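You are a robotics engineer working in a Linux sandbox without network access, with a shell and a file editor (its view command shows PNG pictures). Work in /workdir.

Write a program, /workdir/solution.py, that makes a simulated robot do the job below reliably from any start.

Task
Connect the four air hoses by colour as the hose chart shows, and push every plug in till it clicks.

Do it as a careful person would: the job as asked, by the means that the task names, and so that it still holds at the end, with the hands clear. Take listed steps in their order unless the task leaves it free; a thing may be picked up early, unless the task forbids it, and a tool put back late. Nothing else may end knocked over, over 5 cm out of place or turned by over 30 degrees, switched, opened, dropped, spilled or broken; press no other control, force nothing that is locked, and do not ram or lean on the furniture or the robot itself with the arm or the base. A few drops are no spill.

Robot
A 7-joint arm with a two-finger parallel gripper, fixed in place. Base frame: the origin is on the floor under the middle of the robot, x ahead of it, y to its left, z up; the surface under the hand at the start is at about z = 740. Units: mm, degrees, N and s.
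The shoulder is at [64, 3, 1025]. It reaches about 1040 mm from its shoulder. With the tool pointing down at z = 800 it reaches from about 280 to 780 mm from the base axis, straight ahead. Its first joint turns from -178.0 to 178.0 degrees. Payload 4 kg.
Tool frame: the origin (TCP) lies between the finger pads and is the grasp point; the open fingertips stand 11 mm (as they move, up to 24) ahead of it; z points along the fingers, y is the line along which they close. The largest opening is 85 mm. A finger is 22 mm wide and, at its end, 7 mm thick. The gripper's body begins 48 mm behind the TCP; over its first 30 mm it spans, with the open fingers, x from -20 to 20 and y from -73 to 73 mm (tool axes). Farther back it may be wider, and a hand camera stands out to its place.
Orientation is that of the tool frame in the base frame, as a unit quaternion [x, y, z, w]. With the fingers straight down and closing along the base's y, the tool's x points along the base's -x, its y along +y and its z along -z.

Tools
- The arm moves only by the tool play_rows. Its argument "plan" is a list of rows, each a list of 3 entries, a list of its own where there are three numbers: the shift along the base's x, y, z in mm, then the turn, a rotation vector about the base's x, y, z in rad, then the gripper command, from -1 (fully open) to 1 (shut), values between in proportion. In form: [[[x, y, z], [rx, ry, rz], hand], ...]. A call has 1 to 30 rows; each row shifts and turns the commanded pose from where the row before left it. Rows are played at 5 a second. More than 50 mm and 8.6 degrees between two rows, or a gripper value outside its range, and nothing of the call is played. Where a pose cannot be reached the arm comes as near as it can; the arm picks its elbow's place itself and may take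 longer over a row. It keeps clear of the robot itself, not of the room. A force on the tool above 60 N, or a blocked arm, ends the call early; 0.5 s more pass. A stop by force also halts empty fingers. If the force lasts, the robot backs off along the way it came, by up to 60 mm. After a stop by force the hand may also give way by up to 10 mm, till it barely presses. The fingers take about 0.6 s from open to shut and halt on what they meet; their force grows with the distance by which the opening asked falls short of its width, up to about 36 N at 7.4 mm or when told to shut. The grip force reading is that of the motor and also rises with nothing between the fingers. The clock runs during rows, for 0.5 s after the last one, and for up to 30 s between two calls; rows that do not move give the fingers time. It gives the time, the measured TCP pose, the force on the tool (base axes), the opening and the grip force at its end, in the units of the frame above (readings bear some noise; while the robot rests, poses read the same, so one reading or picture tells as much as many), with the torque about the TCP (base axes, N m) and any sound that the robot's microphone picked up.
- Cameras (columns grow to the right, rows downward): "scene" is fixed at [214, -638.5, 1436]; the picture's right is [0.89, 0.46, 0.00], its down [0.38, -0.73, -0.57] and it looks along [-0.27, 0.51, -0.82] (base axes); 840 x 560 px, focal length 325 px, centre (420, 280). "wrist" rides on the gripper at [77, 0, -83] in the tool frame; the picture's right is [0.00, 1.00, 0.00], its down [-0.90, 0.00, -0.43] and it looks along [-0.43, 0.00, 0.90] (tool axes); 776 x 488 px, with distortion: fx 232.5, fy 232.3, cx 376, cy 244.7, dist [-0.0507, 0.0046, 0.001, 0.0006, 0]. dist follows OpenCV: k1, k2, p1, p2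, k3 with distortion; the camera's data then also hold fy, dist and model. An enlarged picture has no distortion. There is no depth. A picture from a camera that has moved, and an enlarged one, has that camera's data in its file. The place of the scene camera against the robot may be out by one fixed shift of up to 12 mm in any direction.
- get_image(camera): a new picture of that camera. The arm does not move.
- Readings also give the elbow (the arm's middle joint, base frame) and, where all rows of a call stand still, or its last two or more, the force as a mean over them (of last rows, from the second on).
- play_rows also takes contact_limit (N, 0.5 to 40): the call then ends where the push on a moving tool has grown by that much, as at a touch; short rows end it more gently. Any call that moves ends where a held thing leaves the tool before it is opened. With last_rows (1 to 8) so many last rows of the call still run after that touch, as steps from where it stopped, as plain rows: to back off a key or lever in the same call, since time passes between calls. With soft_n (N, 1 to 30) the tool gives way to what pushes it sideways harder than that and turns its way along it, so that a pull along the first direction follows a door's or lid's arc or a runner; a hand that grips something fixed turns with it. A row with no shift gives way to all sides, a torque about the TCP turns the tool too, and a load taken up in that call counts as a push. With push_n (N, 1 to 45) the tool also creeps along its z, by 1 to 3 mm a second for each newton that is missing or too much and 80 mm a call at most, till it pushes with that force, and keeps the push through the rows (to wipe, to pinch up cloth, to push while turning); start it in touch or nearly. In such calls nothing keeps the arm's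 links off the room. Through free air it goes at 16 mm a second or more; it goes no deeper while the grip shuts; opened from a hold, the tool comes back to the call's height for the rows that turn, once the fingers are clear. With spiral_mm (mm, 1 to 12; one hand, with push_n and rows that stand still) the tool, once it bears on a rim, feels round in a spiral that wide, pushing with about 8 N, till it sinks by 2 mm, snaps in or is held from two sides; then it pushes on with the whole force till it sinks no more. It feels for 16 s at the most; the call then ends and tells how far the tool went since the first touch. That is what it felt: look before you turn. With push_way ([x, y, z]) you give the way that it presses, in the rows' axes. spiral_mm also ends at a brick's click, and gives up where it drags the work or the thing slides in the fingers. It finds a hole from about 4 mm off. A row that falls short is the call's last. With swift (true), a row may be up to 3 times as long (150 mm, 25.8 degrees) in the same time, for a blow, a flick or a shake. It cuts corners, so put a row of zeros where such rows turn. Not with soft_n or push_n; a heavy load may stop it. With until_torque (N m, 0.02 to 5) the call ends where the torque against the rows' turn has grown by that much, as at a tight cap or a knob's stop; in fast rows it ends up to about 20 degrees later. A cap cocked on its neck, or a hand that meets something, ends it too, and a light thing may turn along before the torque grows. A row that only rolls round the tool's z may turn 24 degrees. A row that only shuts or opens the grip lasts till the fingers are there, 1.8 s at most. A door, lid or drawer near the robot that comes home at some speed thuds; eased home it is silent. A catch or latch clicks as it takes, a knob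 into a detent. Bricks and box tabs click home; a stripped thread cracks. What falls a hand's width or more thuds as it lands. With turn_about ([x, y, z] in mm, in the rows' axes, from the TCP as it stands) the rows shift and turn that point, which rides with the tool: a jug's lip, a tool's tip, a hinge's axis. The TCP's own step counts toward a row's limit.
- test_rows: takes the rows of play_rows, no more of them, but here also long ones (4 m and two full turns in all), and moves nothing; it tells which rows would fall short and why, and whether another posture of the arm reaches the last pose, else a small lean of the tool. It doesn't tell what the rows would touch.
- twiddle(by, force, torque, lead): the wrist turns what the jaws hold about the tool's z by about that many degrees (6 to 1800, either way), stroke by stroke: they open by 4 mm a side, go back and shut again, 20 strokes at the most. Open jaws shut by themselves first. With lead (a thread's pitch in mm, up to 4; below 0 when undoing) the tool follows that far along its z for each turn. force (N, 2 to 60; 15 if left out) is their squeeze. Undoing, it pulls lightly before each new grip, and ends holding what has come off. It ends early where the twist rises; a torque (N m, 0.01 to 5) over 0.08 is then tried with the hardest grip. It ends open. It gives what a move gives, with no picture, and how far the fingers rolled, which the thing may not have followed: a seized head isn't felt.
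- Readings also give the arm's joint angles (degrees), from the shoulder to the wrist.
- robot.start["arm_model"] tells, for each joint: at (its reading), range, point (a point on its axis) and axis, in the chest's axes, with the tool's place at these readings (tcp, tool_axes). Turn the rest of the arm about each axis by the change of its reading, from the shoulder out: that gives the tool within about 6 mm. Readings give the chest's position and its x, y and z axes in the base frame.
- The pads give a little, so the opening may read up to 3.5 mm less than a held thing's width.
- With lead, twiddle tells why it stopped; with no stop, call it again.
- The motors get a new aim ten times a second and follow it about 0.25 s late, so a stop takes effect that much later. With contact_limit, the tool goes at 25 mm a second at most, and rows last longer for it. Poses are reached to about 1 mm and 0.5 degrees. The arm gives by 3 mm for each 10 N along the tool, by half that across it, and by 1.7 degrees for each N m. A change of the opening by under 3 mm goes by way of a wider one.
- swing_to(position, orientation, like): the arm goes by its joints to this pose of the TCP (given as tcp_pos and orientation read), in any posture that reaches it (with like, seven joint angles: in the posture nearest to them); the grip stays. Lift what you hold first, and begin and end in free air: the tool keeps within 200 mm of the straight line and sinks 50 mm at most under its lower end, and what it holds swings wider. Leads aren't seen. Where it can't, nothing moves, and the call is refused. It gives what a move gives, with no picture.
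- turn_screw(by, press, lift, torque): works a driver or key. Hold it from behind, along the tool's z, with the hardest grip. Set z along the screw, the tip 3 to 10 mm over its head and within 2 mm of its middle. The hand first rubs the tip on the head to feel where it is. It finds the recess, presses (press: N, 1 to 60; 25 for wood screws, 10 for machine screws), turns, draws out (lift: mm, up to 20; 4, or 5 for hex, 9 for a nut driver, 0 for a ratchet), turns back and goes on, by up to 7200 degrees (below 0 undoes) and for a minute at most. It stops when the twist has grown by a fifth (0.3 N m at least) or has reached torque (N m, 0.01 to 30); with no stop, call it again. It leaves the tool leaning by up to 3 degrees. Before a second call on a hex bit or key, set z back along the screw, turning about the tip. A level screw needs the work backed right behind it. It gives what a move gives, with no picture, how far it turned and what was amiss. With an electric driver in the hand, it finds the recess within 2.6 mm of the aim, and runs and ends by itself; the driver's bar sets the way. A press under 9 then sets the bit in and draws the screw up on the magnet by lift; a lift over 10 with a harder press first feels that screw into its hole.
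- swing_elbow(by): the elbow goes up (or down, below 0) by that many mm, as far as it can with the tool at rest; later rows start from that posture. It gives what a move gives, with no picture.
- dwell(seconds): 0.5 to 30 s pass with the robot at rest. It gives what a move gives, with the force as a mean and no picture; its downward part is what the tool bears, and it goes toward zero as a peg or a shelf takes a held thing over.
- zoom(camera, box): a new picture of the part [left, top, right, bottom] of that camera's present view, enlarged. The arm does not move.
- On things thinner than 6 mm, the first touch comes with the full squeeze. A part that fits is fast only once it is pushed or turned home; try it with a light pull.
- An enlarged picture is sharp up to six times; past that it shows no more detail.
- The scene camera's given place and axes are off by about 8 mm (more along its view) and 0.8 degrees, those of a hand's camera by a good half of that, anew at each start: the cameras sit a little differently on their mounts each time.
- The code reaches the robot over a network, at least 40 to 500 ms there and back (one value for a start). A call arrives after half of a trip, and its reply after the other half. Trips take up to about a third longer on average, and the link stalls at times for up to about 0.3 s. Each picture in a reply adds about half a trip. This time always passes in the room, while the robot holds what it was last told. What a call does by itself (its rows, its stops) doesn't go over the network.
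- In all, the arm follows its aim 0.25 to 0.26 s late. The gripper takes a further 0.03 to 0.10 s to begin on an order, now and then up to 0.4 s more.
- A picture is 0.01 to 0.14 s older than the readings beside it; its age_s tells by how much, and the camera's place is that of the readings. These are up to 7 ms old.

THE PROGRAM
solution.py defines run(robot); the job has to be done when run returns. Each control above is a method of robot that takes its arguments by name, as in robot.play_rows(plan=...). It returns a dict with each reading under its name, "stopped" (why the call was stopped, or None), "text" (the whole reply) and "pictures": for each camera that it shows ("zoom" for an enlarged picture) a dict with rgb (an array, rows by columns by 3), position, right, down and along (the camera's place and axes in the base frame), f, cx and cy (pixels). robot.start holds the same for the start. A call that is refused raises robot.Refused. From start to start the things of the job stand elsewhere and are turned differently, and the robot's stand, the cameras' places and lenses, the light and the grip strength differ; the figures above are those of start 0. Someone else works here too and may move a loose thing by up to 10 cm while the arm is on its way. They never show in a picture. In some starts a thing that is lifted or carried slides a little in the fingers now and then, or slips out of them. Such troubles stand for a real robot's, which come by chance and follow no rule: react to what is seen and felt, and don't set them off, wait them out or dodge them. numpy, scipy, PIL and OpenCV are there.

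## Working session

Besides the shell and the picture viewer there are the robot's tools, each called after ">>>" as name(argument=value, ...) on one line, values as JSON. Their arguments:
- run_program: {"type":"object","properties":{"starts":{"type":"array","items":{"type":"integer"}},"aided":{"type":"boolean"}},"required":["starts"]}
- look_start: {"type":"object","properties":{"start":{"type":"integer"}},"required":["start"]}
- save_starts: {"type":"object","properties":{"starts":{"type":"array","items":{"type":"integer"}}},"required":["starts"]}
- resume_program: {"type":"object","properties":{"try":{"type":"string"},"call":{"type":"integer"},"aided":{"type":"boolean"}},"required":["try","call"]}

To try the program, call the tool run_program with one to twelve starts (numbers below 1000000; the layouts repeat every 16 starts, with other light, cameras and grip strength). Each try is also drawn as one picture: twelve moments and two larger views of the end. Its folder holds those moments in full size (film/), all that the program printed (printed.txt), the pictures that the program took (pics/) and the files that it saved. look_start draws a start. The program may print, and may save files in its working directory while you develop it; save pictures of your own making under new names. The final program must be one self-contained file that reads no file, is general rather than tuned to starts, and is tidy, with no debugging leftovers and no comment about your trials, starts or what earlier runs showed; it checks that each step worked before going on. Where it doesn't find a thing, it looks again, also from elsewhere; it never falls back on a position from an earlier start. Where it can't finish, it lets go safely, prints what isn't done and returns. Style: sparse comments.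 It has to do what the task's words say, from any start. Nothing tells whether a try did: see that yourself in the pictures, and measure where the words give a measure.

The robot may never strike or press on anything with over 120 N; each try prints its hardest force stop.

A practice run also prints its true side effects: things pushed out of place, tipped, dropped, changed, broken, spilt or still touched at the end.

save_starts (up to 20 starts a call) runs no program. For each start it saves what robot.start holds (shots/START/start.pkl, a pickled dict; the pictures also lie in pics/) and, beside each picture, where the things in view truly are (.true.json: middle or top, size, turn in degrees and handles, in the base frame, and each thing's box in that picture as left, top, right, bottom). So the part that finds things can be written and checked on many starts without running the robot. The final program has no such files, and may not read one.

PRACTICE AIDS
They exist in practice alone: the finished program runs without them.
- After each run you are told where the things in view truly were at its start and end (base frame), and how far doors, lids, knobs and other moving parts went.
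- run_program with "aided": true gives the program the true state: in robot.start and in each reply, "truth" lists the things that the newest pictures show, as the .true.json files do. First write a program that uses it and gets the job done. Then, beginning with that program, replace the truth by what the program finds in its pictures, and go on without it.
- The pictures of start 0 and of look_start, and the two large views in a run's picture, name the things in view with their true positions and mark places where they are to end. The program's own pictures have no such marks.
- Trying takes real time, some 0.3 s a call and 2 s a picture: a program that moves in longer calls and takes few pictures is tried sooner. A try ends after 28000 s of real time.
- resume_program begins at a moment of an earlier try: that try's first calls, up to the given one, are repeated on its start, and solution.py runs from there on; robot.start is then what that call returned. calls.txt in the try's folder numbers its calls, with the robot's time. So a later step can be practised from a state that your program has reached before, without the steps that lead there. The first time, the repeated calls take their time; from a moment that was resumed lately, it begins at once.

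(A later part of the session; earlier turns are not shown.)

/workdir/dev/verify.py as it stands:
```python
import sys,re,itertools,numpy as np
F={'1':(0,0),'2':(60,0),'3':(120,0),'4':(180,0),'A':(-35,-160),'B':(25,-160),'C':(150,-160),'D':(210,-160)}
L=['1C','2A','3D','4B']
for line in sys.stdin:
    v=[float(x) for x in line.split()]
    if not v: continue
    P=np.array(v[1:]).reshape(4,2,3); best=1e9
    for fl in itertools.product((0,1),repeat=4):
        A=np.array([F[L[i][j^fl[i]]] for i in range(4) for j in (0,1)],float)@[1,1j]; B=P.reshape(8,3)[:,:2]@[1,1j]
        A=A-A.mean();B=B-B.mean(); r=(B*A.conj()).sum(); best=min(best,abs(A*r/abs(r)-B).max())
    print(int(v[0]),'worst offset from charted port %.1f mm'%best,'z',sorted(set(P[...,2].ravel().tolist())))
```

>>> run_program(starts=[188,189,190,191,192,193,194,195,196,197,198,199])

```text
start 188: the program ran to its end; ended at 1740 s after 729 calls; force stops 0; side effects: none; picture: runs/042_start188/film.png
truly, at the start (base frame, mm): blue air hose middle [872.0, -208.0, 743.0]; blue hose plug middle [772.0, -275.0, 747.0], turned 46.0 degrees; blue hose plug middle [804.0, -307.0, 747.0], turned 45.0 degrees; red air hose middle [749.0, -59.0, 743.0]; red hose plug middle [669.0, -150.0, 747.0], turned 85.0 degrees; red hose plug middle [708.0, -173.0, 747.0], turned 57.0 degrees; green air hose middle [209.0, -552.0, 743.0]; green hose plug middle [239.0, -435.0, 747.0], turned 63.0 degrees; green hose plug middle [280.0, -454.0, 747.0], turned 30.0 degrees; black air hose middle [288.0, -724.0, 743.0]; black hose plug middle [360.0, -628.0, 747.0], turned 40.0 degrees; black hose plug middle [390.0, -661.0, 747.0], turned 8.0 degrees
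truly, at the end (base frame, mm): blue air hose middle [562.0, -386.0, 812.0]; blue hose plug middle [427.0, -399.0, 807.0], turned 99.0 degrees; blue hose plug middle [646.0, -406.0, 807.0], turned 60.0 degrees; red air hose middle [525.0, -384.0, 831.0]; red hose plug middle [604.0, -448.0, 807.0], turned 67.0 degrees; red hose plug middle [558.0, -268.0, 807.0], turned 129.0 degrees; green air hose middle [483.0, -514.0, 813.0]; green hose plug middle [385.0, -441.0, 807.0], turned 49.0 degrees; green hose plug middle [561.0, -491.0, 807.0], turned 16.0 degrees; black air hose middle [569.0, -412.0, 846.0]; black hose plug middle [520.0, -533.0, 807.0], turned 43.0 degrees; black hose plug middle [516.0, -310.0, 807.0], turned -7.0 degrees; hose chart middle [689.0, -636.0, 873.0], turned -137.0 degrees
Pressing the plug in port 1 again.
Pressing the plug in port 4 again.
Pressing the plug in port C again.

start 189: the program ran to its end; ended at 1149 s after 539 calls; force stops 0; side effects: none; picture: runs/042_start189/film.png
truly, at the start (base frame, mm): blue air hose middle [787.0, -276.0, 743.0]; blue hose plug middle [673.0, -313.0, 747.0], turned 30.0 degrees; blue hose plug middle [694.0, -352.0, 747.0], turned 29.0 degrees; red air hose middle [559.0, -110.0, 743.0]; red hose plug middle [448.0, -156.0, 747.0], turned 59.0 degrees; red hose plug middle [473.0, -194.0, 747.0], turned 31.0 degrees; green air hose middle [30.0, -568.0, 743.0]; green hose plug middle [121.0, -490.0, 747.0], turned 28.0 degrees; green hose plug middle [144.0, -529.0, 747.0], turned -5.0 degrees; black air hose middle [276.0, -719.0, 743.0]; black hose plug middle [337.0, -615.0, 747.0], turned 47.0 degrees; black hose plug middle [371.0, -645.0, 747.0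], turned 14.0 degrees
truly, at the end (base frame, mm): blue air hose middle [453.0, -427.0, 819.0]; blue hose plug middle [540.0, -441.0, 807.0], turned 42.0 degrees; blue hose plug middle [321.0, -435.0, 807.0], turned -150.0 degrees; red air hose middle [419.0, -415.0, 831.0]; red hose plug middle [498.0, -484.0, 807.0], turned 35.0 degrees; red hose plug middle [452.0, -304.0, 807.0], turned 138.0 degrees; green air hose middle [394.0, -456.0, 825.0]; green hose plug middle [455.0, -526.0, 807.0], turned 32.0 degrees; green hose plug middle [279.0, -477.0, 807.0], turned -76.0 degrees; black air hose middle [466.0, -455.0, 843.0]; black hose plug middle [413.0, -569.0, 807.0], turned 95.0 degrees; black hose plug middle [409.0, -346.0, 807.0], turned -121.0 degrees

start 190: the program ran to its end; ended at 1527 s after 698 calls; force stops 0; side effects: none; picture: runs/042_start190/film.png
truly, at the start (base frame, mm): blue air hose middle [809.0, -406.0, 743.0]; blue hose plug middle [689.0, -406.0, 747.0], turned 12.0 degrees; blue hose plug middle [697.0, -450.0, 747.0], turned 11.0 degrees; red air hose middle [728.0, -212.0, 743.0]; red hose plug middle [608.0, -205.0, 747.0], turned 33.0 degrees; red hose plug middle [614.0, -250.0, 747.0], turned 5.0 degrees; green air hose middle [78.0, -586.0, 743.0]; green hose plug middle [182.0, -525.0, 747.0], turned -6.0 degrees; green hose plug middle [197.0, -567.0, 747.0], turned -18.0 degrees; black air hose middle [259.0, -737.0, 743.0]; black hose plug middle [285.0, -619.0, 747.0], turned 65.0 degrees; black hose plug middle [327.0, -637.0, 747.0], turned 32.0 degrees
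truly, at the end (base frame, mm): blue air hose middle [476.0, -518.0, 860.0]; blue hose plug middle [576.0, -476.0, 807.0], turned 31.0 degrees; blue hose plug middle [356.0, -469.0, 807.0], turned -57.0 degrees; red air hose middle [452.0, -452.0, 846.0]; red hose plug middle [533.0, -519.0, 807.0], turned 59.0 degrees; red hose plug middle [487.0, -339.0, 807.0], turned 142.0 degrees; green air hose middle [412.0, -580.0, 812.0]; green hose plug middle [314.0, -512.0, 807.0], turned 99.0 degrees; green hose plug middle [491.0, -561.0, 807.0], turned 10.0 degrees; black air hose middle [491.0, -489.0, 875.0]; black hose plug middle [449.0, -604.0, 807.0], turned 36.0 degrees; black hose plug middle [445.0, -381.0, 807.0], turned -70.0 degrees
Pressing the plug in port D again.
Pressing the plug in port 4 again.
Pressing the plug in port A again.

start 191: the program ran to its end; ended at 1727 s after 827 calls; force stops 0; side effects: none; picture: runs/042_start191/film.png
truly, at the start (base frame, mm): blue air hose middle [713.0, -291.0, 743.0]; blue hose plug middle [593.0, -296.0, 747.0], turned 14.0 degrees; blue hose plug middle [603.0, -340.0, 747.0], turned 13.0 degrees; red air hose middle [532.0, -104.0, 743.0]; red hose plug middle [447.0, -189.0, 747.0], turned 81.0 degrees; red hose plug middle [484.0, -214.0, 747.0], turned 53.0 degrees; green air hose middle [224.0, -645.0, 744.0]; green hose plug middle [221.0, -525.0, 747.0], turned 154.0 degrees; green hose plug middle [265.0, -532.0, 747.0], turned 174.0 degrees; black air hose middle [257.0, -717.0, 744.0]; black hose plug middle [363.0, -660.0, 747.0], turned -150.0 degrees; black hose plug middle [377.0, -703.0, 747.0], turned 24.0 degrees
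truly, at the end (base frame, mm): blue air hose middle [443.0, -406.0, 829.0]; blue hose plug middle [321.0, -434.0, 807.0], turned 21.0 degrees; blue hose plug middle [540.0, -442.0, 807.0], turned 170.0 degrees; red air hose middle [530.0, -390.0, 824.0]; red hose plug middle [452.0, -303.0, 807.0], turned 38.0 degrees; red hose plug middle [498.0, -484.0, 807.0], turned 171.0 degrees; green air hose middle [356.0, -498.0, 828.0]; green hose plug middle [455.0, -526.0, 807.0], turned 22.0 degrees; green hose plug middle [279.0, -477.0, 807.0], turned -31.0 degrees; black air hose middle [386.0, -468.0, 835.0]; black hose plug middle [413.0, -569.0, 807.0], turned -159.0 degrees; black hose plug middle [409.0, -346.0, 807.0], turned -62.0 degrees
Setback: the fingers met something beside the plug
Setback: the fingers met something beside the plug
Pressing the plug in port 1 again.

start 192: the program ran to its end; ended at 1422 s after 671 calls; force stops 0; side effects: none; picture: runs/042_start192/film.png
truly, at the start (base frame, mm): blue air hose middle [580.0, -82.0, 743.0]; blue hose plug middle [516.0, -185.0, 747.0], turned 56.0 degrees; blue hose plug middle [558.0, -201.0, 747.0], turned 77.0 degrees; red air hose middle [586.0, -14.0, 744.0]; red hose plug middle [480.0, -72.0, 747.0], turned 113.0 degrees; red hose plug middle [509.0, -107.0, 747.0], turned -156.0 degrees; green air hose middle [99.0, -559.0, 743.0]; green hose plug middle [89.0, -439.0, 747.0], turned 92.0 degrees; green hose plug middle [133.0, -444.0, 747.0], turned 29.0 degrees; black air hose middle [150.0, -646.0, 752.0]; black hose plug middle [185.0, -531.0, 747.0], turned 160.0 degrees; black hose plug middle [217.0, -548.0, 747.0], turned 151.0 degrees
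truly, at the end (base frame, mm): blue air hose middle [381.0, -384.0, 829.0]; blue hose plug middle [505.0, -335.0, 807.0], turned 98.0 degrees; blue hose plug middle [286.0, -328.0, 807.0], turned 94.0 degrees; red air hose middle [495.0, -285.0, 826.0]; red hose plug middle [416.0, -198.0, 807.0], turned 31.0 degrees; red hose plug middle [463.0, -378.0, 807.0], turned 171.0 degrees; green air hose middle [343.0, -443.0, 814.0]; green hose plug middle [243.0, -370.0, 807.0], turned 63.0 degrees; green hose plug middle [420.0, -420.0, 807.0], turned -10.0 degrees; black air hose middle [410.0, -347.0, 827.0]; black hose plug middle [377.0, -462.0, 807.0], turned 32.0 degrees; black hose plug middle [374.0, -240.0, 807.0], turned -97.0 degrees
Setback: the blue end was held up on its way
Setback: the blue end was held up on its way
Setback: the blue end slipped in the fingers
Pressing the plug in port 4 again.
Pressing the plug in port A again.
Pressing the plug in port 1 again.
Pressing the plug in port C again.

start 193: the program ran to its end; ended at 1723 s after 686 calls; force stops 0; side effects: none; picture: runs/042_start193/film.png
truly, at the start (base frame, mm): blue air hose middle [546.0, -340.0, 743.0]; blue hose plug middle [431.0, -376.0, 747.0], turned 28.0 degrees; blue hose plug middle [452.0, -416.0, 747.0], turned 28.0 degrees; red air hose middle [513.0, -196.0, 743.0]; red hose plug middle [464.0, -305.0, 747.0], turned 112.0 degrees; red hose plug middle [497.0, -315.0, 747.0], turned 58.0 degrees; green air hose middle [248.0, -724.0, 743.0]; green hose plug middle [247.0, -604.0, 747.0], turned -1.0 degrees; green hose plug middle [292.0, -612.0, 747.0], turned -100.0 degrees; black air hose middle [75.0, -696.0, 743.0]; black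 hose plug middle [184.0, -644.0, 747.0], turned -50.0 degrees; black hose plug middle [195.0, -688.0, 747.0], turned 80.0 degrees
truly, at the end (base frame, mm): blue air hose middle [358.0, -555.0, 872.0]; blue hose plug middle [250.0, -505.0, 807.0], turned 62.0 degrees; blue hose plug middle [469.0, -512.0, 807.0], turned 120.0 degrees; red air hose middle [346.0, -486.0, 848.0]; red hose plug middle [427.0, -554.0, 807.0], turned 39.0 degrees; red hose plug middle [381.0, -374.0, 807.0], turned 144.0 degrees; green air hose middle [303.0, -608.0, 815.0]; green hose plug middle [384.0, -597.0, 807.0], turned 10.0 degrees; green hose plug middle [208.0, -547.0, 807.0], turned -16.0 degrees; black air hose middle [398.0, -520.0, 860.0]; black hose plug middle [342.0, -639.0, 807.0], turned 9.0 degrees; black hose plug middle [339.0, -416.0, 807.0], turned -43.0 degrees; hose chart middle [609.0, -632.0, 873.0], turned -137.0 degrees
Setback: the blue end was held up on its way
Pressing the plug in port C again.
Pressing the plug in port A again.
Pressing the plug in port 2 again.

start 194: the program ran to its end; ended at 1389 s after 670 calls; force stops 0; side effects: none; picture: runs/042_start194/film.png
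truly, at the start (base frame, mm): blue air hose middle [652.0, -292.0, 743.0]; blue hose plug middle [531.0, -297.0, 747.0], turned 14.0 degrees; blue hose plug middle [542.0, -341.0, 747.0], turned 13.0 degrees; red air hose middle [521.0, -185.0, 743.0]; red hose plug middle [416.0, -244.0, 747.0], turned 66.0 degrees; red hose plug middle [445.0, -279.0, 747.0], turned 34.0 degrees; green air hose middle [81.0, -565.0, 743.0]; green hose plug middle [110.0, -448.0, 747.0], turned 64.0 degrees; green hose plug middle [151.0, -466.0, 747.0], turned 31.0 degrees; black air hose middle [196.0, -708.0, 743.0]; black hose plug middle [247.0, -599.0, 747.0], turned 52.0 degrees; black hose plug middle [284.0, -626.0, 747.0], turned 20.0 degrees
truly, at the end (base frame, mm): blue air hose middle [358.0, -469.0, 849.0]; blue hose plug middle [469.0, -441.0, 807.0], turned 78.0 degrees; blue hose plug middle [250.0, -434.0, 807.0], turned -59.0 degrees; red air hose middle [352.0, -414.0, 820.0]; red hose plug middle [427.0, -484.0, 807.0], turned 18.0 degrees; red hose plug middle [381.0, -303.0, 807.0], turned 143.0 degrees; green air hose middle [322.0, -445.0, 840.0]; green hose plug middle [385.0, -526.0, 807.0], turned 15.0 degrees; green hose plug middle [207.0, -476.0, 807.0], turned -47.0 degrees; black air hose middle [327.0, -456.0, 863.0]; black hose plug middle [339.0, -346.0, 807.0], turned 126.0 degrees; black hose plug middle [342.0, -569.0, 807.0], turned -79.0 degrees
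Setback: a hose lies right beside the red plug
Setback: the fingers did not close on the black end alone

start 195: the program ran to its end; ended at 1146 s after 537 calls; force stops 0; side effects: none; picture: runs/042_start195/film.png
truly, at the start (base frame, mm): blue air hose middle [711.0, -323.0, 743.0]; blue hose plug middle [596.0, -355.0, 747.0], turned 27.0 degrees; blue hose plug middle [615.0, -396.0, 747.0], turned 27.0 degrees; red air hose middle [598.0, -222.0, 743.0]; red hose plug middle [495.0, -284.0, 747.0], turned 67.0 degrees; red hose plug middle [525.0, -317.0, 747.0], turned 39.0 degrees; green air hose middle [22.0, -701.0, 743.0]; green hose plug middle [127.0, -642.0, 747.0], turned 17.0 degrees; green hose plug middle [141.0, -685.0, 747.0], turned -16.0 degrees; black air hose middle [70.0, -550.0, 743.0]; black hose plug middle [182.0, -505.0, 747.0], turned 9.0 degrees; black hose plug middle [191.0, -549.0, 747.0], turned -23.0 degrees
truly, at the end (base frame, mm): blue air hose middle [421.0, -445.0, 840.0]; blue hose plug middle [286.0, -470.0, 807.0], turned 70.0 degrees; blue hose plug middle [505.0, -477.0, 807.0], turned -81.0 degrees; red air hose middle [490.0, -425.0, 839.0]; red hose plug middle [416.0, -339.0, 807.0], turned 31.0 degrees; red hose plug middle [462.0, -519.0, 807.0], turned 171.0 degrees; green air hose middle [351.0, -475.0, 832.0]; green hose plug middle [419.0, -562.0, 807.0], turned 55.0 degrees; green hose plug middle [243.0, -512.0, 807.0], turned 6.0 degrees; black air hose middle [374.0, -513.0, 839.0]; black hose plug middle [377.0, -604.0, 807.0], turned 4.0 degrees; black hose plug middle [374.0, -381.0, 807.0], turned -70.0 degrees

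start 196: the program ran to its end; ended at 1203 s after 556 calls; force stops 0; side effects: none; picture: runs/042_start196/film.png
truly, at the start (base frame, mm): blue air hose middle [690.0, -382.0, 743.0]; blue hose plug middle [570.0, -388.0, 747.0], turned 14.0 degrees; blue hose plug middle [580.0, -432.0, 747.0], turned 14.0 degrees; red air hose middle [561.0, -297.0, 743.0]; red hose plug middle [441.0, -306.0, 747.0], turned 41.0 degrees; red hose plug middle [453.0, -349.0, 747.0], turned 13.0 degrees; green air hose middle [-41.0, -688.0, 743.0]; green hose plug middle [38.0, -598.0, 747.0], turned 36.0 degrees; green hose plug middle [66.0, -634.0, 747.0], turned 3.0 degrees; black air hose middle [175.0, -708.0, 743.0]; black hose plug middle [177.0, -588.0, 747.0], turned 76.0 degrees; black hose plug middle [221.0, -597.0, 747.0], turned 44.0 degrees
truly, at the end (base frame, mm): blue air hose middle [325.0, -513.0, 845.0]; blue hose plug middle [434.0, -477.0, 807.0], turned 70.0 degrees; blue hose plug middle [216.0, -470.0, 807.0], turned -147.0 degrees; red air hose middle [413.0, -422.0, 818.0]; red hose plug middle [346.0, -339.0, 807.0], turned 9.0 degrees; red hose plug middle [391.0, -519.0, 807.0], turned -161.0 degrees; green air hose middle [287.0, -480.0, 830.0]; green hose plug middle [349.0, -562.0, 807.0], turned 21.0 degrees; green hose plug middle [173.0, -512.0, 807.0], turned -18.0 degrees; black air hose middle [365.0, -499.0, 865.0]; black hose plug middle [307.0, -604.0, 807.0], turned -33.0 degrees; black hose plug middle [303.0, -381.0, 807.0], turned 81.0 degrees; hose chart middle [467.0, -749.0, 873.0], turned -148.0 degrees
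Pressing the plug in port 1 again.
Pressing the plug in port B again.

start 197: the program ran to its end; ended at 1799 s after 920 calls; force stops 0; side effects: none; picture: runs/042_start197/film.png
truly, at the start (base frame, mm): blue air hose middle [537.0, 265.0, 743.0]; blue hose plug middle [545.0, 144.0, 747.0], turned 91.0 degrees; blue hose plug middle [588.0, 156.0, 747.0], turned 114.0 degrees; red air hose middle [457.0, 209.0, 743.0]; red hose plug middle [391.0, 109.0, 747.0], turned 94.0 degrees; red hose plug middle [432.0, 91.0, 747.0], turned 62.0 degrees; green air hose middle [508.0, -375.0, 743.0]; green hose plug middle [424.0, -302.0, 747.0], turned 70.0 degrees; green hose plug middle [453.0, -260.0, 747.0], turned 105.0 degrees; black air hose middle [482.0, -481.0, 743.0]; black hose plug middle [440.0, -367.0, 747.0], turned 54.0 degrees; black hose plug middle [498.0, -359.0, 747.0], turned -82.0 degrees
truly, at the end (base frame, mm): blue air hose middle [491.0, -134.0, 829.0]; blue hose plug middle [544.0, -30.0, 807.0], turned 98.0 degrees; blue hose plug middle [384.0, -180.0, 807.0], turned -57.0 degrees; red air hose middle [443.0, -91.0, 811.0]; red hose plug middle [544.0, -90.0, 807.0], turned 46.0 degrees; red hose plug middle [384.0, 5.0, 807.0], turned 160.0 degrees; green air hose middle [498.0, -242.0, 801.0]; green hose plug middle [544.0, -150.0, 807.0], turned -175.0 degrees; green hose plug middle [384.0, -240.0, 807.0], turned -142.0 degrees; black air hose middle [454.0, -104.0, 810.0]; black hose plug middle [544.0, -210.0, 807.0], turned 104.0 degrees; black hose plug middle [384.0, -55.0, 807.0], turned 150.0 degrees; hose chart middle [733.0, -226.0, 873.0], turned -104.0 degrees
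Setback: the green end slipped in the fingers
Setback: the black end was held up on its way
Setback: the black end was held up on its way
Pressing the plug in port 3 again.
Pressing the plug in port 4 again.
Pressing the plug in port B again.

start 198: the program ran to its end; ended at 1398 s after 580 calls; force stops 0; side effects: none; picture: runs/042_start198/film.png
truly, at the start (base frame, mm): blue air hose middle [673.0, -286.0, 743.0]; blue hose plug middle [559.0, -326.0, 747.0], turned 31.0 degrees; blue hose plug middle [582.0, -365.0, 747.0], turned 30.0 degrees; red air hose middle [504.0, -93.0, 743.0]; red hose plug middle [428.0, -187.0, 747.0], turned 88.0 degrees; red hose plug middle [468.0, -208.0, 747.0], turned 60.0 degrees; green air hose middle [11.0, -604.0, 743.0]; green hose plug middle [116.0, -545.0, 747.0], turned 17.0 degrees; green hose plug middle [130.0, -588.0, 747.0], turned -16.0 degrees; black air hose middle [195.0, -732.0, 743.0]; black hose plug middle [237.0, -619.0, 747.0], turned 57.0 degrees; black hose plug middle [275.0, -642.0, 747.0], turned 24.0 degrees
truly, at the end (base frame, mm): blue air hose middle [416.0, -397.0, 848.0]; blue hose plug middle [505.0, -406.0, 807.0], turned 49.0 degrees; blue hose plug middle [286.0, -399.0, 807.0], turned -179.0 degrees; red air hose middle [486.0, -356.0, 809.0]; red hose plug middle [416.0, -268.0, 807.0], turned 29.0 degrees; red hose plug middle [463.0, -448.0, 807.0], turned 179.0 degrees; green air hose middle [353.0, -415.0, 823.0]; green hose plug middle [420.0, -491.0, 807.0], turned 52.0 degrees; green hose plug middle [243.0, -441.0, 807.0], turned -75.0 degrees; black air hose middle [365.0, -435.0, 841.0]; black hose plug middle [377.0, -533.0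, 807.0], turned 21.0 degrees; black hose plug middle [374.0, -310.0, 807.0], turned -109.0 degrees

start 199: the program ran to its end; ended at 1211 s after 486 calls; force stops 0; side effects: none; picture: runs/042_start199/film.png
truly, at the start (base frame, mm): blue air hose middle [718.0, -207.0, 743.0]; blue hose plug middle [600.0, -230.0, 747.0], turned 23.0 degrees; blue hose plug middle [616.0, -272.0, 747.0], turned 22.0 degrees; red air hose middle [508.0, -71.0, 743.0]; red hose plug middle [389.0, -86.0, 747.0], turned 44.0 degrees; red hose plug middle [403.0, -129.0, 747.0], turned 16.0 degrees; green air hose middle [17.0, -561.0, 743.0]; green hose plug middle [92.0, -467.0, 747.0], turned 39.0 degrees; green hose plug middle [121.0, -502.0, 747.0], turned 6.0 degrees; black air hose middle [209.0, -671.0, 743.0]; black hose plug middle [235.0, -554.0, 747.0], turned 65.0 degrees; black hose plug middle [276.0, -572.0, 747.0], turned 32.0 degrees
truly, at the end (base frame, mm): blue air hose middle [407.0, -322.0, 810.0]; blue hose plug middle [505.0, -335.0, 807.0], turned 51.0 degrees; blue hose plug middle [286.0, -328.0, 807.0], turned 120.0 degrees; red air hose middle [478.0, -290.0, 809.0]; red hose plug middle [416.0, -197.0, 807.0], turned -33.0 degrees; red hose plug middle [463.0, -378.0, 807.0], turned 164.0 degrees; green air hose middle [352.0, -351.0, 810.0]; green hose plug middle [420.0, -420.0, 807.0], turned 81.0 degrees; green hose plug middle [244.0, -370.0, 807.0], turned -58.0 degrees; black air hose middle [407.0, -347.0, 829.0]; black hose plug middle [377.0, -463.0, 807.0], turned 30.0 degrees; black hose plug middle [374.0, -240.0, 807.0], turned -66.0 degrees
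Setback: the fingers did not close on the red end alone
```

```bash
cd /workdir; python3 dev/verify.py <<'E'
188 427 -399 807 646 -406 807 604 -448 807 558 -268 807 385 -441 807 561 -491 807 520 -533 807 516 -310 807
189 540 -441 807 321 -435 807 498 -484 807 452 -304 807 455 -526 807 279 -477 807 413 -569 807 409 -346 807
190 576 -476 807 356 -469 807 533 -519 807 487 -339 807 314 -512 807 491 -561 807 449 -604 807 445 -381 807
191 321 -434 807 540 -442 807 452 -303 807 498 -484 807 455 -526 807 279 -477 807 413 -569 807 409 -346 807
192 505 -335 807 286 -328 807 416 -198 807 463 -378 807 243 -370 807 420 -420 807 377 -462 807 374 -240 807
193 250 -505 807 469 -512 807 427 -554 807 381 -374 807 384 -597 807 208 -547 807 342 -639 807 339 -416 807
194 469 -441 807 250 -434 807 427 -484 807 381 -303 807 385 -526 807 207 -476 807 339 -346 807 342 -569 807
195 286 -470 807 505 -477 807 416 -339 807 462 -519 807 419 -562 807 243 -512 807 377 -604 807 374 -381 807
196 434 -477 807 216 -470 807 346 -339 807 391 -519 807 349 -562 807 173 -512 807 307 -604 807 303 -381 807
197 544 -30 807 384 -180 807 544 -90 807 384 5 807 544 -150 807 384 -240 807 544 -210 807 384 -55 807
198 505 -406 807 286 -399 807 416 -268 807 463 -448 807 420 -491 807 243 -441 807 377 -533 807 374 -310 807
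199 505 -335 807 286 -328 807 416 -197 807 463 -378 807 420 -420 807 244 -370 807 377 -463 807 374 -240 807
E
```

```text
188 worst offset from charted port 0.8 mm z [807.0]
189 worst offset from charted port 0.6 mm z [807.0]
190 worst offset from charted port 0.7 mm z [807.0]
191 worst offset from charted port 0.6 mm z [807.0]
192 worst offset from charted port 0.9 mm z [807.0]
193 worst offset from charted port 0.5 mm z [807.0]
194 worst offset from charted port 0.8 mm z [807.0]
195 worst offset from charted port 0.7 mm z [807.0]
196 worst offset from charted port 1.0 mm z [807.0]
197 worst offset from charted port 0.0 mm z [807.0]
198 worst offset from charted port 0.7 mm z [807.0]
199 worst offset from charted port 0.8 mm z [807.0]
```

>>> run_program(starts=[200,201,202,203])

```text
start 200: the program ran to its end; ended at 1207 s after 528 calls; force stops 0; side effects: none; picture: runs/043_start200/film.png
truly, at the start (base frame, mm): blue air hose middle [606.0, -189.0, 743.0]; blue hose plug middle [554.0, -298.0, 747.0], turned -151.0 degrees; blue hose plug middle [598.0, -309.0, 747.0], turned 88.0 degrees; red air hose middle [667.0, -109.0, 744.0]; red hose plug middle [545.0, -114.0, 747.0], turned 93.0 degrees; red hose plug middle [560.0, -160.0, 747.0], turned -168.0 degrees; green air hose middle [93.0, -560.0, 743.0]; green hose plug middle [186.0, -483.0, 747.0], turned 27.0 degrees; green hose plug middle [208.0, -523.0, 747.0], turned -6.0 degrees; black air hose middle [175.0, -658.0, 743.0]; black hose plug middle [275.0, -591.0, 747.0], turned 21.0 degrees; black hose plug middle [293.0, -632.0, 747.0], turned -12.0 degrees
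truly, at the end (base frame, mm): blue air hose middle [459.0, -438.0, 847.0]; blue hose plug middle [356.0, -399.0, 807.0], turned -160.0 degrees; blue hose plug middle [576.0, -406.0, 807.0], turned 57.0 degrees; red air hose middle [458.0, -383.0, 820.0]; red hose plug middle [533.0, -448.0, 807.0], turned 48.0 degrees; red hose plug middle [487.0, -269.0, 807.0], turned 136.0 degrees; green air hose middle [424.0, -407.0, 838.0]; green hose plug middle [491.0, -491.0, 807.0], turned 47.0 degrees; green hose plug middle [313.0, -441.0, 807.0], turned -48.0 degrees; black air hose middle [501.0, -414.0, 855.0]; black hose plug middle [448.0, -533.0, 807.0], turned 33.0 degrees; black hose plug middle [444.0, -310.0, 807.0], turned -44.0 degrees
Setback: the fingers met something beside the plug
Setback: the green plug did not click into port D

start 201: the program ran to its end; ended at 1198 s after 553 calls; force stops 0; side effects: none; picture: runs/043_start201/film.png
truly, at the start (base frame, mm): blue air hose middle [679.0, -107.0, 743.0]; blue hose plug middle [597.0, -195.0, 747.0], turned 59.0 degrees; blue hose plug middle [635.0, -219.0, 747.0], turned 58.0 degrees; red air hose middle [573.0, -147.0, 743.0]; red hose plug middle [522.0, -252.0, 747.0], turned 80.0 degrees; red hose plug middle [563.0, -270.0, 747.0], turned 96.0 degrees; green air hose middle [31.0, -493.0, 743.0]; green hose plug middle [141.0, -443.0, 747.0], turned -24.0 degrees; green hose plug middle [151.0, -487.0, 747.0], turned -30.0 degrees; black air hose middle [159.0, -669.0, 743.0]; black hose plug middle [246.0, -586.0, 747.0], turned 31.0 degrees; black hose plug middle [270.0, -624.0, 747.0], turned -2.0 degrees
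truly, at the end (base frame, mm): blue air hose middle [412.0, -424.0, 854.0]; blue hose plug middle [540.0, -371.0, 807.0], turned 55.0 degrees; blue hose plug middle [321.0, -364.0, 807.0], turned 69.0 degrees; red air hose middle [527.0, -310.0, 825.0]; red hose plug middle [452.0, -233.0, 807.0], turned 39.0 degrees; red hose plug middle [498.0, -413.0, 807.0], turned -176.0 degrees; green air hose middle [373.0, -478.0, 816.0]; green hose plug middle [278.0, -406.0, 807.0], turned 79.0 degrees; green hose plug middle [455.0, -456.0, 807.0], turned -42.0 degrees; black air hose middle [453.0, -382.0, 842.0]; black hose plug middle [413.0, -498.0, 807.0], turned -15.0 degrees; black hose plug middle [409.0, -275.0, 807.0], turned -27.0 degrees

start 202: the program ran to its end; ended at 1346 s after 547 calls; force stops 0; side effects: none; picture: runs/043_start202/film.png
truly, at the start (base frame, mm): blue air hose middle [804.0, -292.0, 743.0]; blue hose plug middle [687.0, -323.0, 747.0], turned 27.0 degrees; blue hose plug middle [707.0, -363.0, 747.0], turned 26.0 degrees; red air hose middle [680.0, -121.0, 743.0]; red hose plug middle [592.0, -203.0, 747.0], turned 79.0 degrees; red hose plug middle [628.0, -229.0, 747.0], turned 51.0 degrees; green air hose middle [191.0, -509.0, 743.0]; green hose plug middle [268.0, -416.0, 747.0], turned 38.0 degrees; green hose plug middle [296.0, -451.0, 747.0], turned 5.0 degrees; black air hose middle [324.0, -717.0, 743.0]; black hose plug middle [365.0, -604.0, 747.0], turned 57.0 degrees; black hose plug middle [404.0, -627.0, 747.0], turned 24.0 degrees
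truly, at the end (base frame, mm): blue air hose middle [526.0, -417.0, 822.0]; blue hose plug middle [392.0, -434.0, 807.0], turned 30.0 degrees; blue hose plug middle [611.0, -442.0, 807.0], turned 99.0 degrees; red air hose middle [604.0, -389.0, 835.0]; red hose plug middle [522.0, -303.0, 807.0], turned 29.0 degrees; red hose plug middle [568.0, -484.0, 807.0], turned 172.0 degrees; green air hose middle [465.0, -452.0, 821.0]; green hose plug middle [526.0, -526.0, 807.0], turned 32.0 degrees; green hose plug middle [349.0, -477.0, 807.0], turned -56.0 degrees; black air hose middle [475.0, -481.0, 820.0]; black hose plug middle [484.0, -568.0, 807.0], turned 9.0 degrees; black hose plug middle [480.0, -346.0, 807.0], turned -119.0 degrees
Setback: a hose lies right beside the black plug

start 203: the program ran to its end; ended at 1623 s after 717 calls; force stops 0; side effects: none; picture: runs/043_start203/film.png
truly, at the start (base frame, mm): blue air hose middle [708.0, -149.0, 743.0]; blue hose plug middle [620.0, -231.0, 747.0], turned 55.0 degrees; blue hose plug middle [656.0, -258.0, 747.0], turned 54.0 degrees; red air hose middle [657.0, -57.0, 743.0]; red hose plug middle [577.0, -147.0, 747.0], turned 85.0 degrees; red hose plug middle [616.0, -170.0, 747.0], turned 57.0 degrees; green air hose middle [150.0, -504.0, 743.0]; green hose plug middle [256.0, -447.0, 747.0], turned 15.0 degrees; green hose plug middle [270.0, -490.0, 747.0], turned -17.0 degrees; black air hose middle [200.0, -629.0, 743.0]; black hose plug middle [307.0, -575.0, 747.0], turned 14.0 degrees; black hose plug middle [320.0, -618.0, 747.0], turned -19.0 degrees
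truly, at the end (base frame, mm): blue air hose middle [527.0, -357.0, 811.0]; blue hose plug middle [611.0, -371.0, 807.0], turned 72.0 degrees; blue hose plug middle [392.0, -364.0, 807.0], turned -152.0 degrees; red air hose middle [486.0, -346.0, 843.0]; red hose plug middle [568.0, -413.0, 807.0], turned 52.0 degrees; red hose plug middle [522.0, -233.0, 807.0], turned 131.0 degrees; green air hose middle [456.0, -380.0, 816.0]; green hose plug middle [526.0, -456.0, 807.0], turned 67.0 degrees; green hose plug middle [349.0, -406.0, 807.0], turned -7.0 degrees; black air hose middle [537.0, -386.0, 844.0]; black hose plug middle [484.0, -498.0, 807.0], turned 43.0 degrees; black hose plug middle [480.0, -275.0, 807.0], turned -99.0 degrees; hose chart middle [596.0, -679.0, 873.0], turned -145.0 degrees
Setback: the blue end slipped in the fingers
Setback: the blue end slipped in the fingers
Pressing the plug in port 1 again.
Pressing the plug in port B again.
```

```bash
cd /workdir; python3 dev/verify.py <<'E'
200 356 -399 807 576 -406 807 533 -448 807 487 -269 807 491 -491 807 313 -441 807 448 -533 807 444 -310 807
201 540 -371 807 321 -364 807 452 -233 807 498 -413 807 278 -406 807 455 -456 807 413 -498 807 409 -275 807
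202 392 -434 807 611 -442 807 522 -303 807 568 -484 807 526 -526 807 349 -477 807 484 -568 807 480 -346 807
203 611 -371 807 392 -364 807 568 -413 807 522 -233 807 526 -456 807 349 -406 807 484 -498 807 480 -275 807
E
md5sum solution.py runs/043_start203/solution.py runs/042_start188/solution.py
grep -h -E "Setback|Not done|Stopped" runs/04[23]_start*/printed.txt | sed -E 's/(red|green|blue|black) //' | sort | uniq -c
for k in slipped "held up" "met something|did not close" "did not click" Pressing; do echo "$k: $(grep -lE "$k" runs/04[23]_start*/printed.txt | wc -l) tries"; done
python3 - <<'E'
from PIL import Image, ImageDraw
import glob
ds=sorted(glob.glob('/workdir/runs/04[23]_start*'));w,h=480,320
S=Image.new('RGB',(4*w,4*h))
for i,d in enumerate(ds):
    im=Image.open(sorted(glob.glob(d+'/film/*.png'))[-1]).convert('RGB').resize((w,h),Image.LANCZOS);ImageDraw.Draw(im).text((4,4),d[-3:],(255,0,255));S.paste(im,(i%4*w,i//4*h))
S.save('/workdir/dev/t2.png')
E
```

```text
200 worst offset from charted port 1.0 mm z [807.0]
201 worst offset from charted port 0.5 mm z [807.0]
202 worst offset from charted port 0.7 mm z [807.0]
203 worst offset from charted port 0.5 mm z [807.0]
6597086f4981b788433eb49d65097cb9  solution.py
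6597086f4981b788433eb49d65097cb9  runs/043_start203/solution.py
6597086f4981b788433eb49d65097cb9  runs/042_start188/solution.py
      2 Setback: a hose lies right beside the plug
      4 Setback: the end slipped in the fingers
      5 Setback: the end was held up on its way
      2 Setback: the fingers did not close on the end alone
      3 Setback: the fingers met something beside the plug
      1 Setback: the plug did not click into port D
slipped: 3 tries
held up: 3 tries
met something|did not close: 4 tries
did not click: 1 tries
Pressing: 8 tries
```

View /workdir/dev/t2.png

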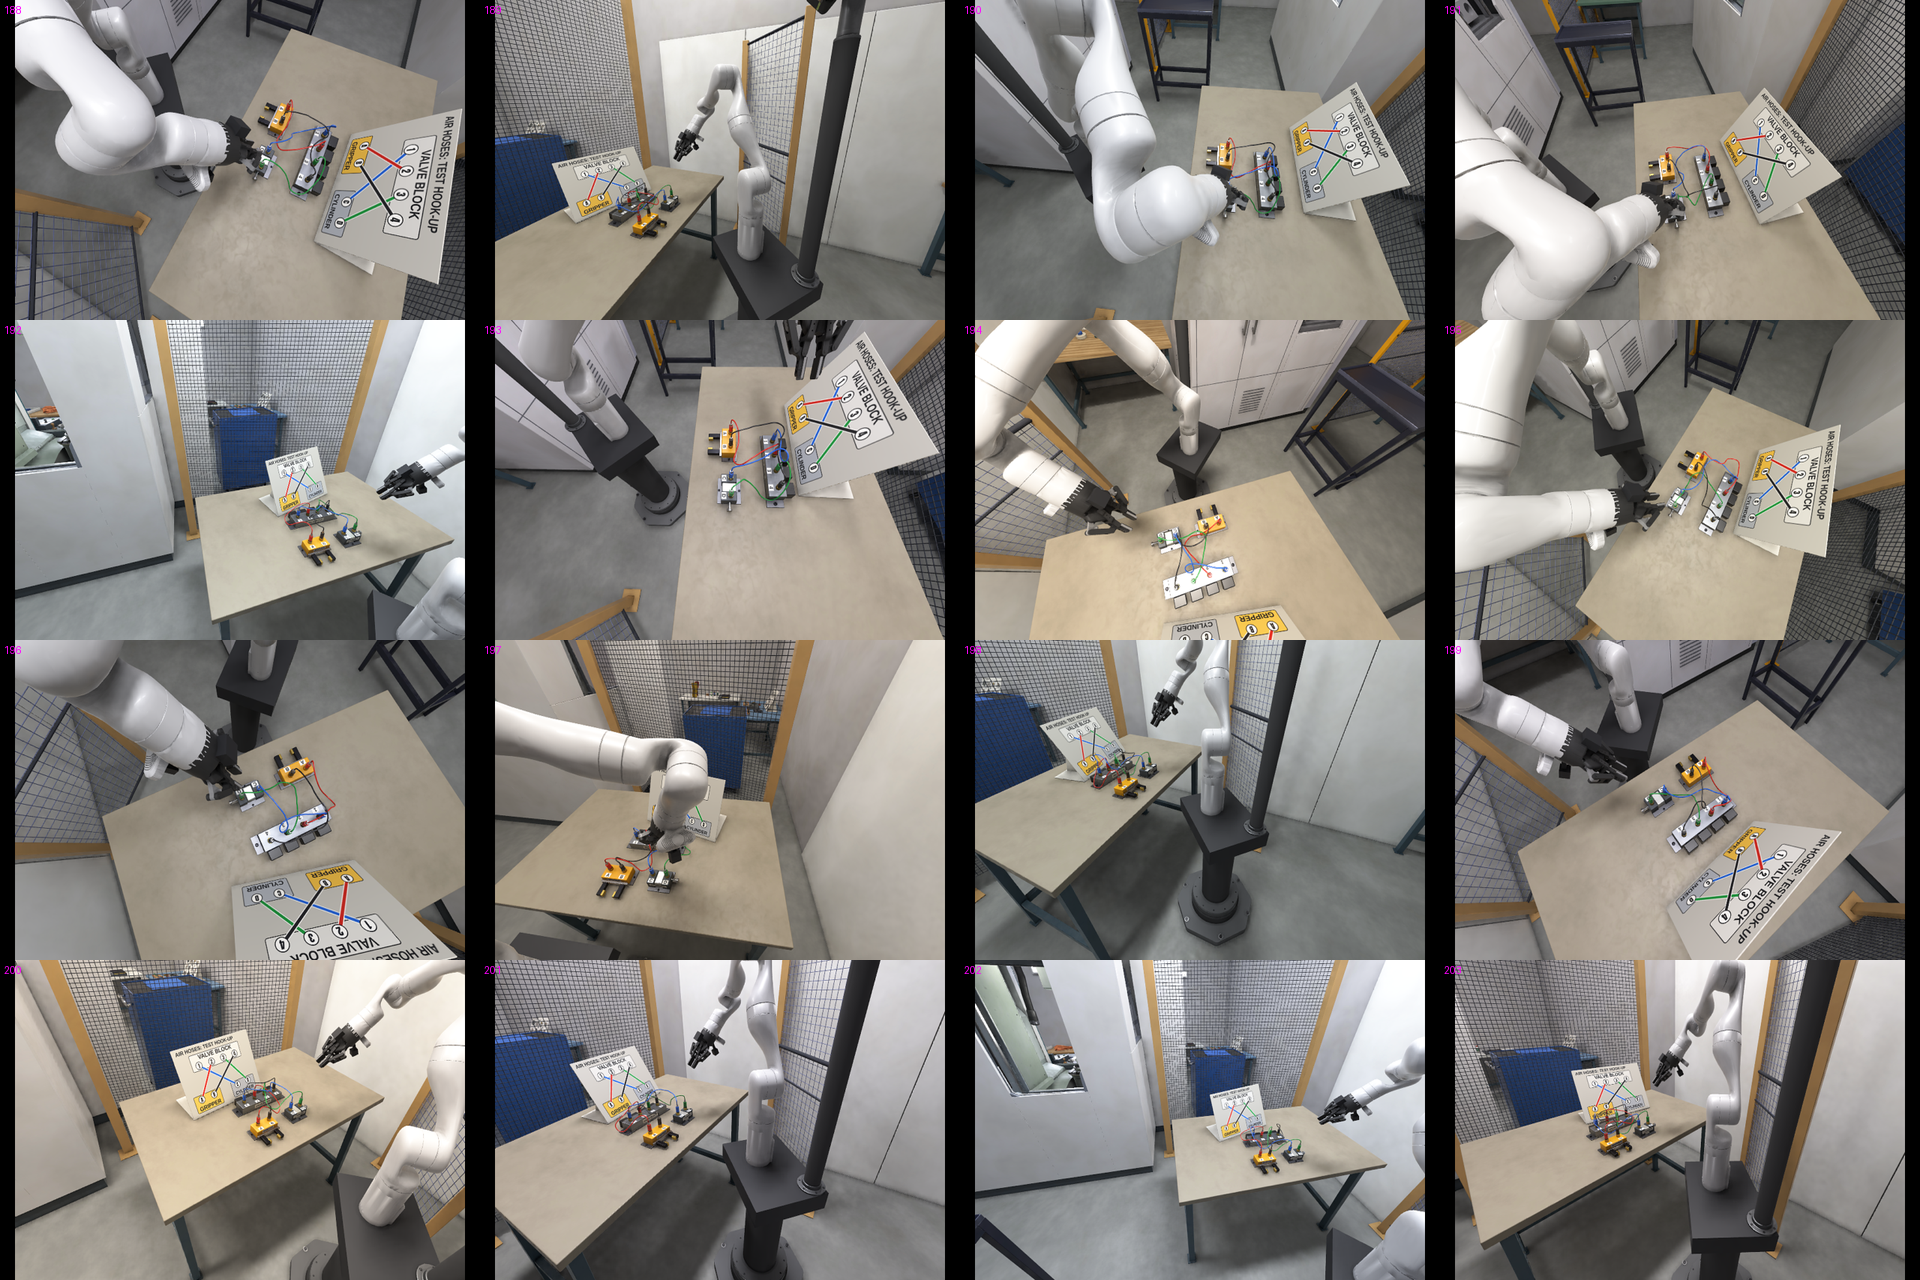

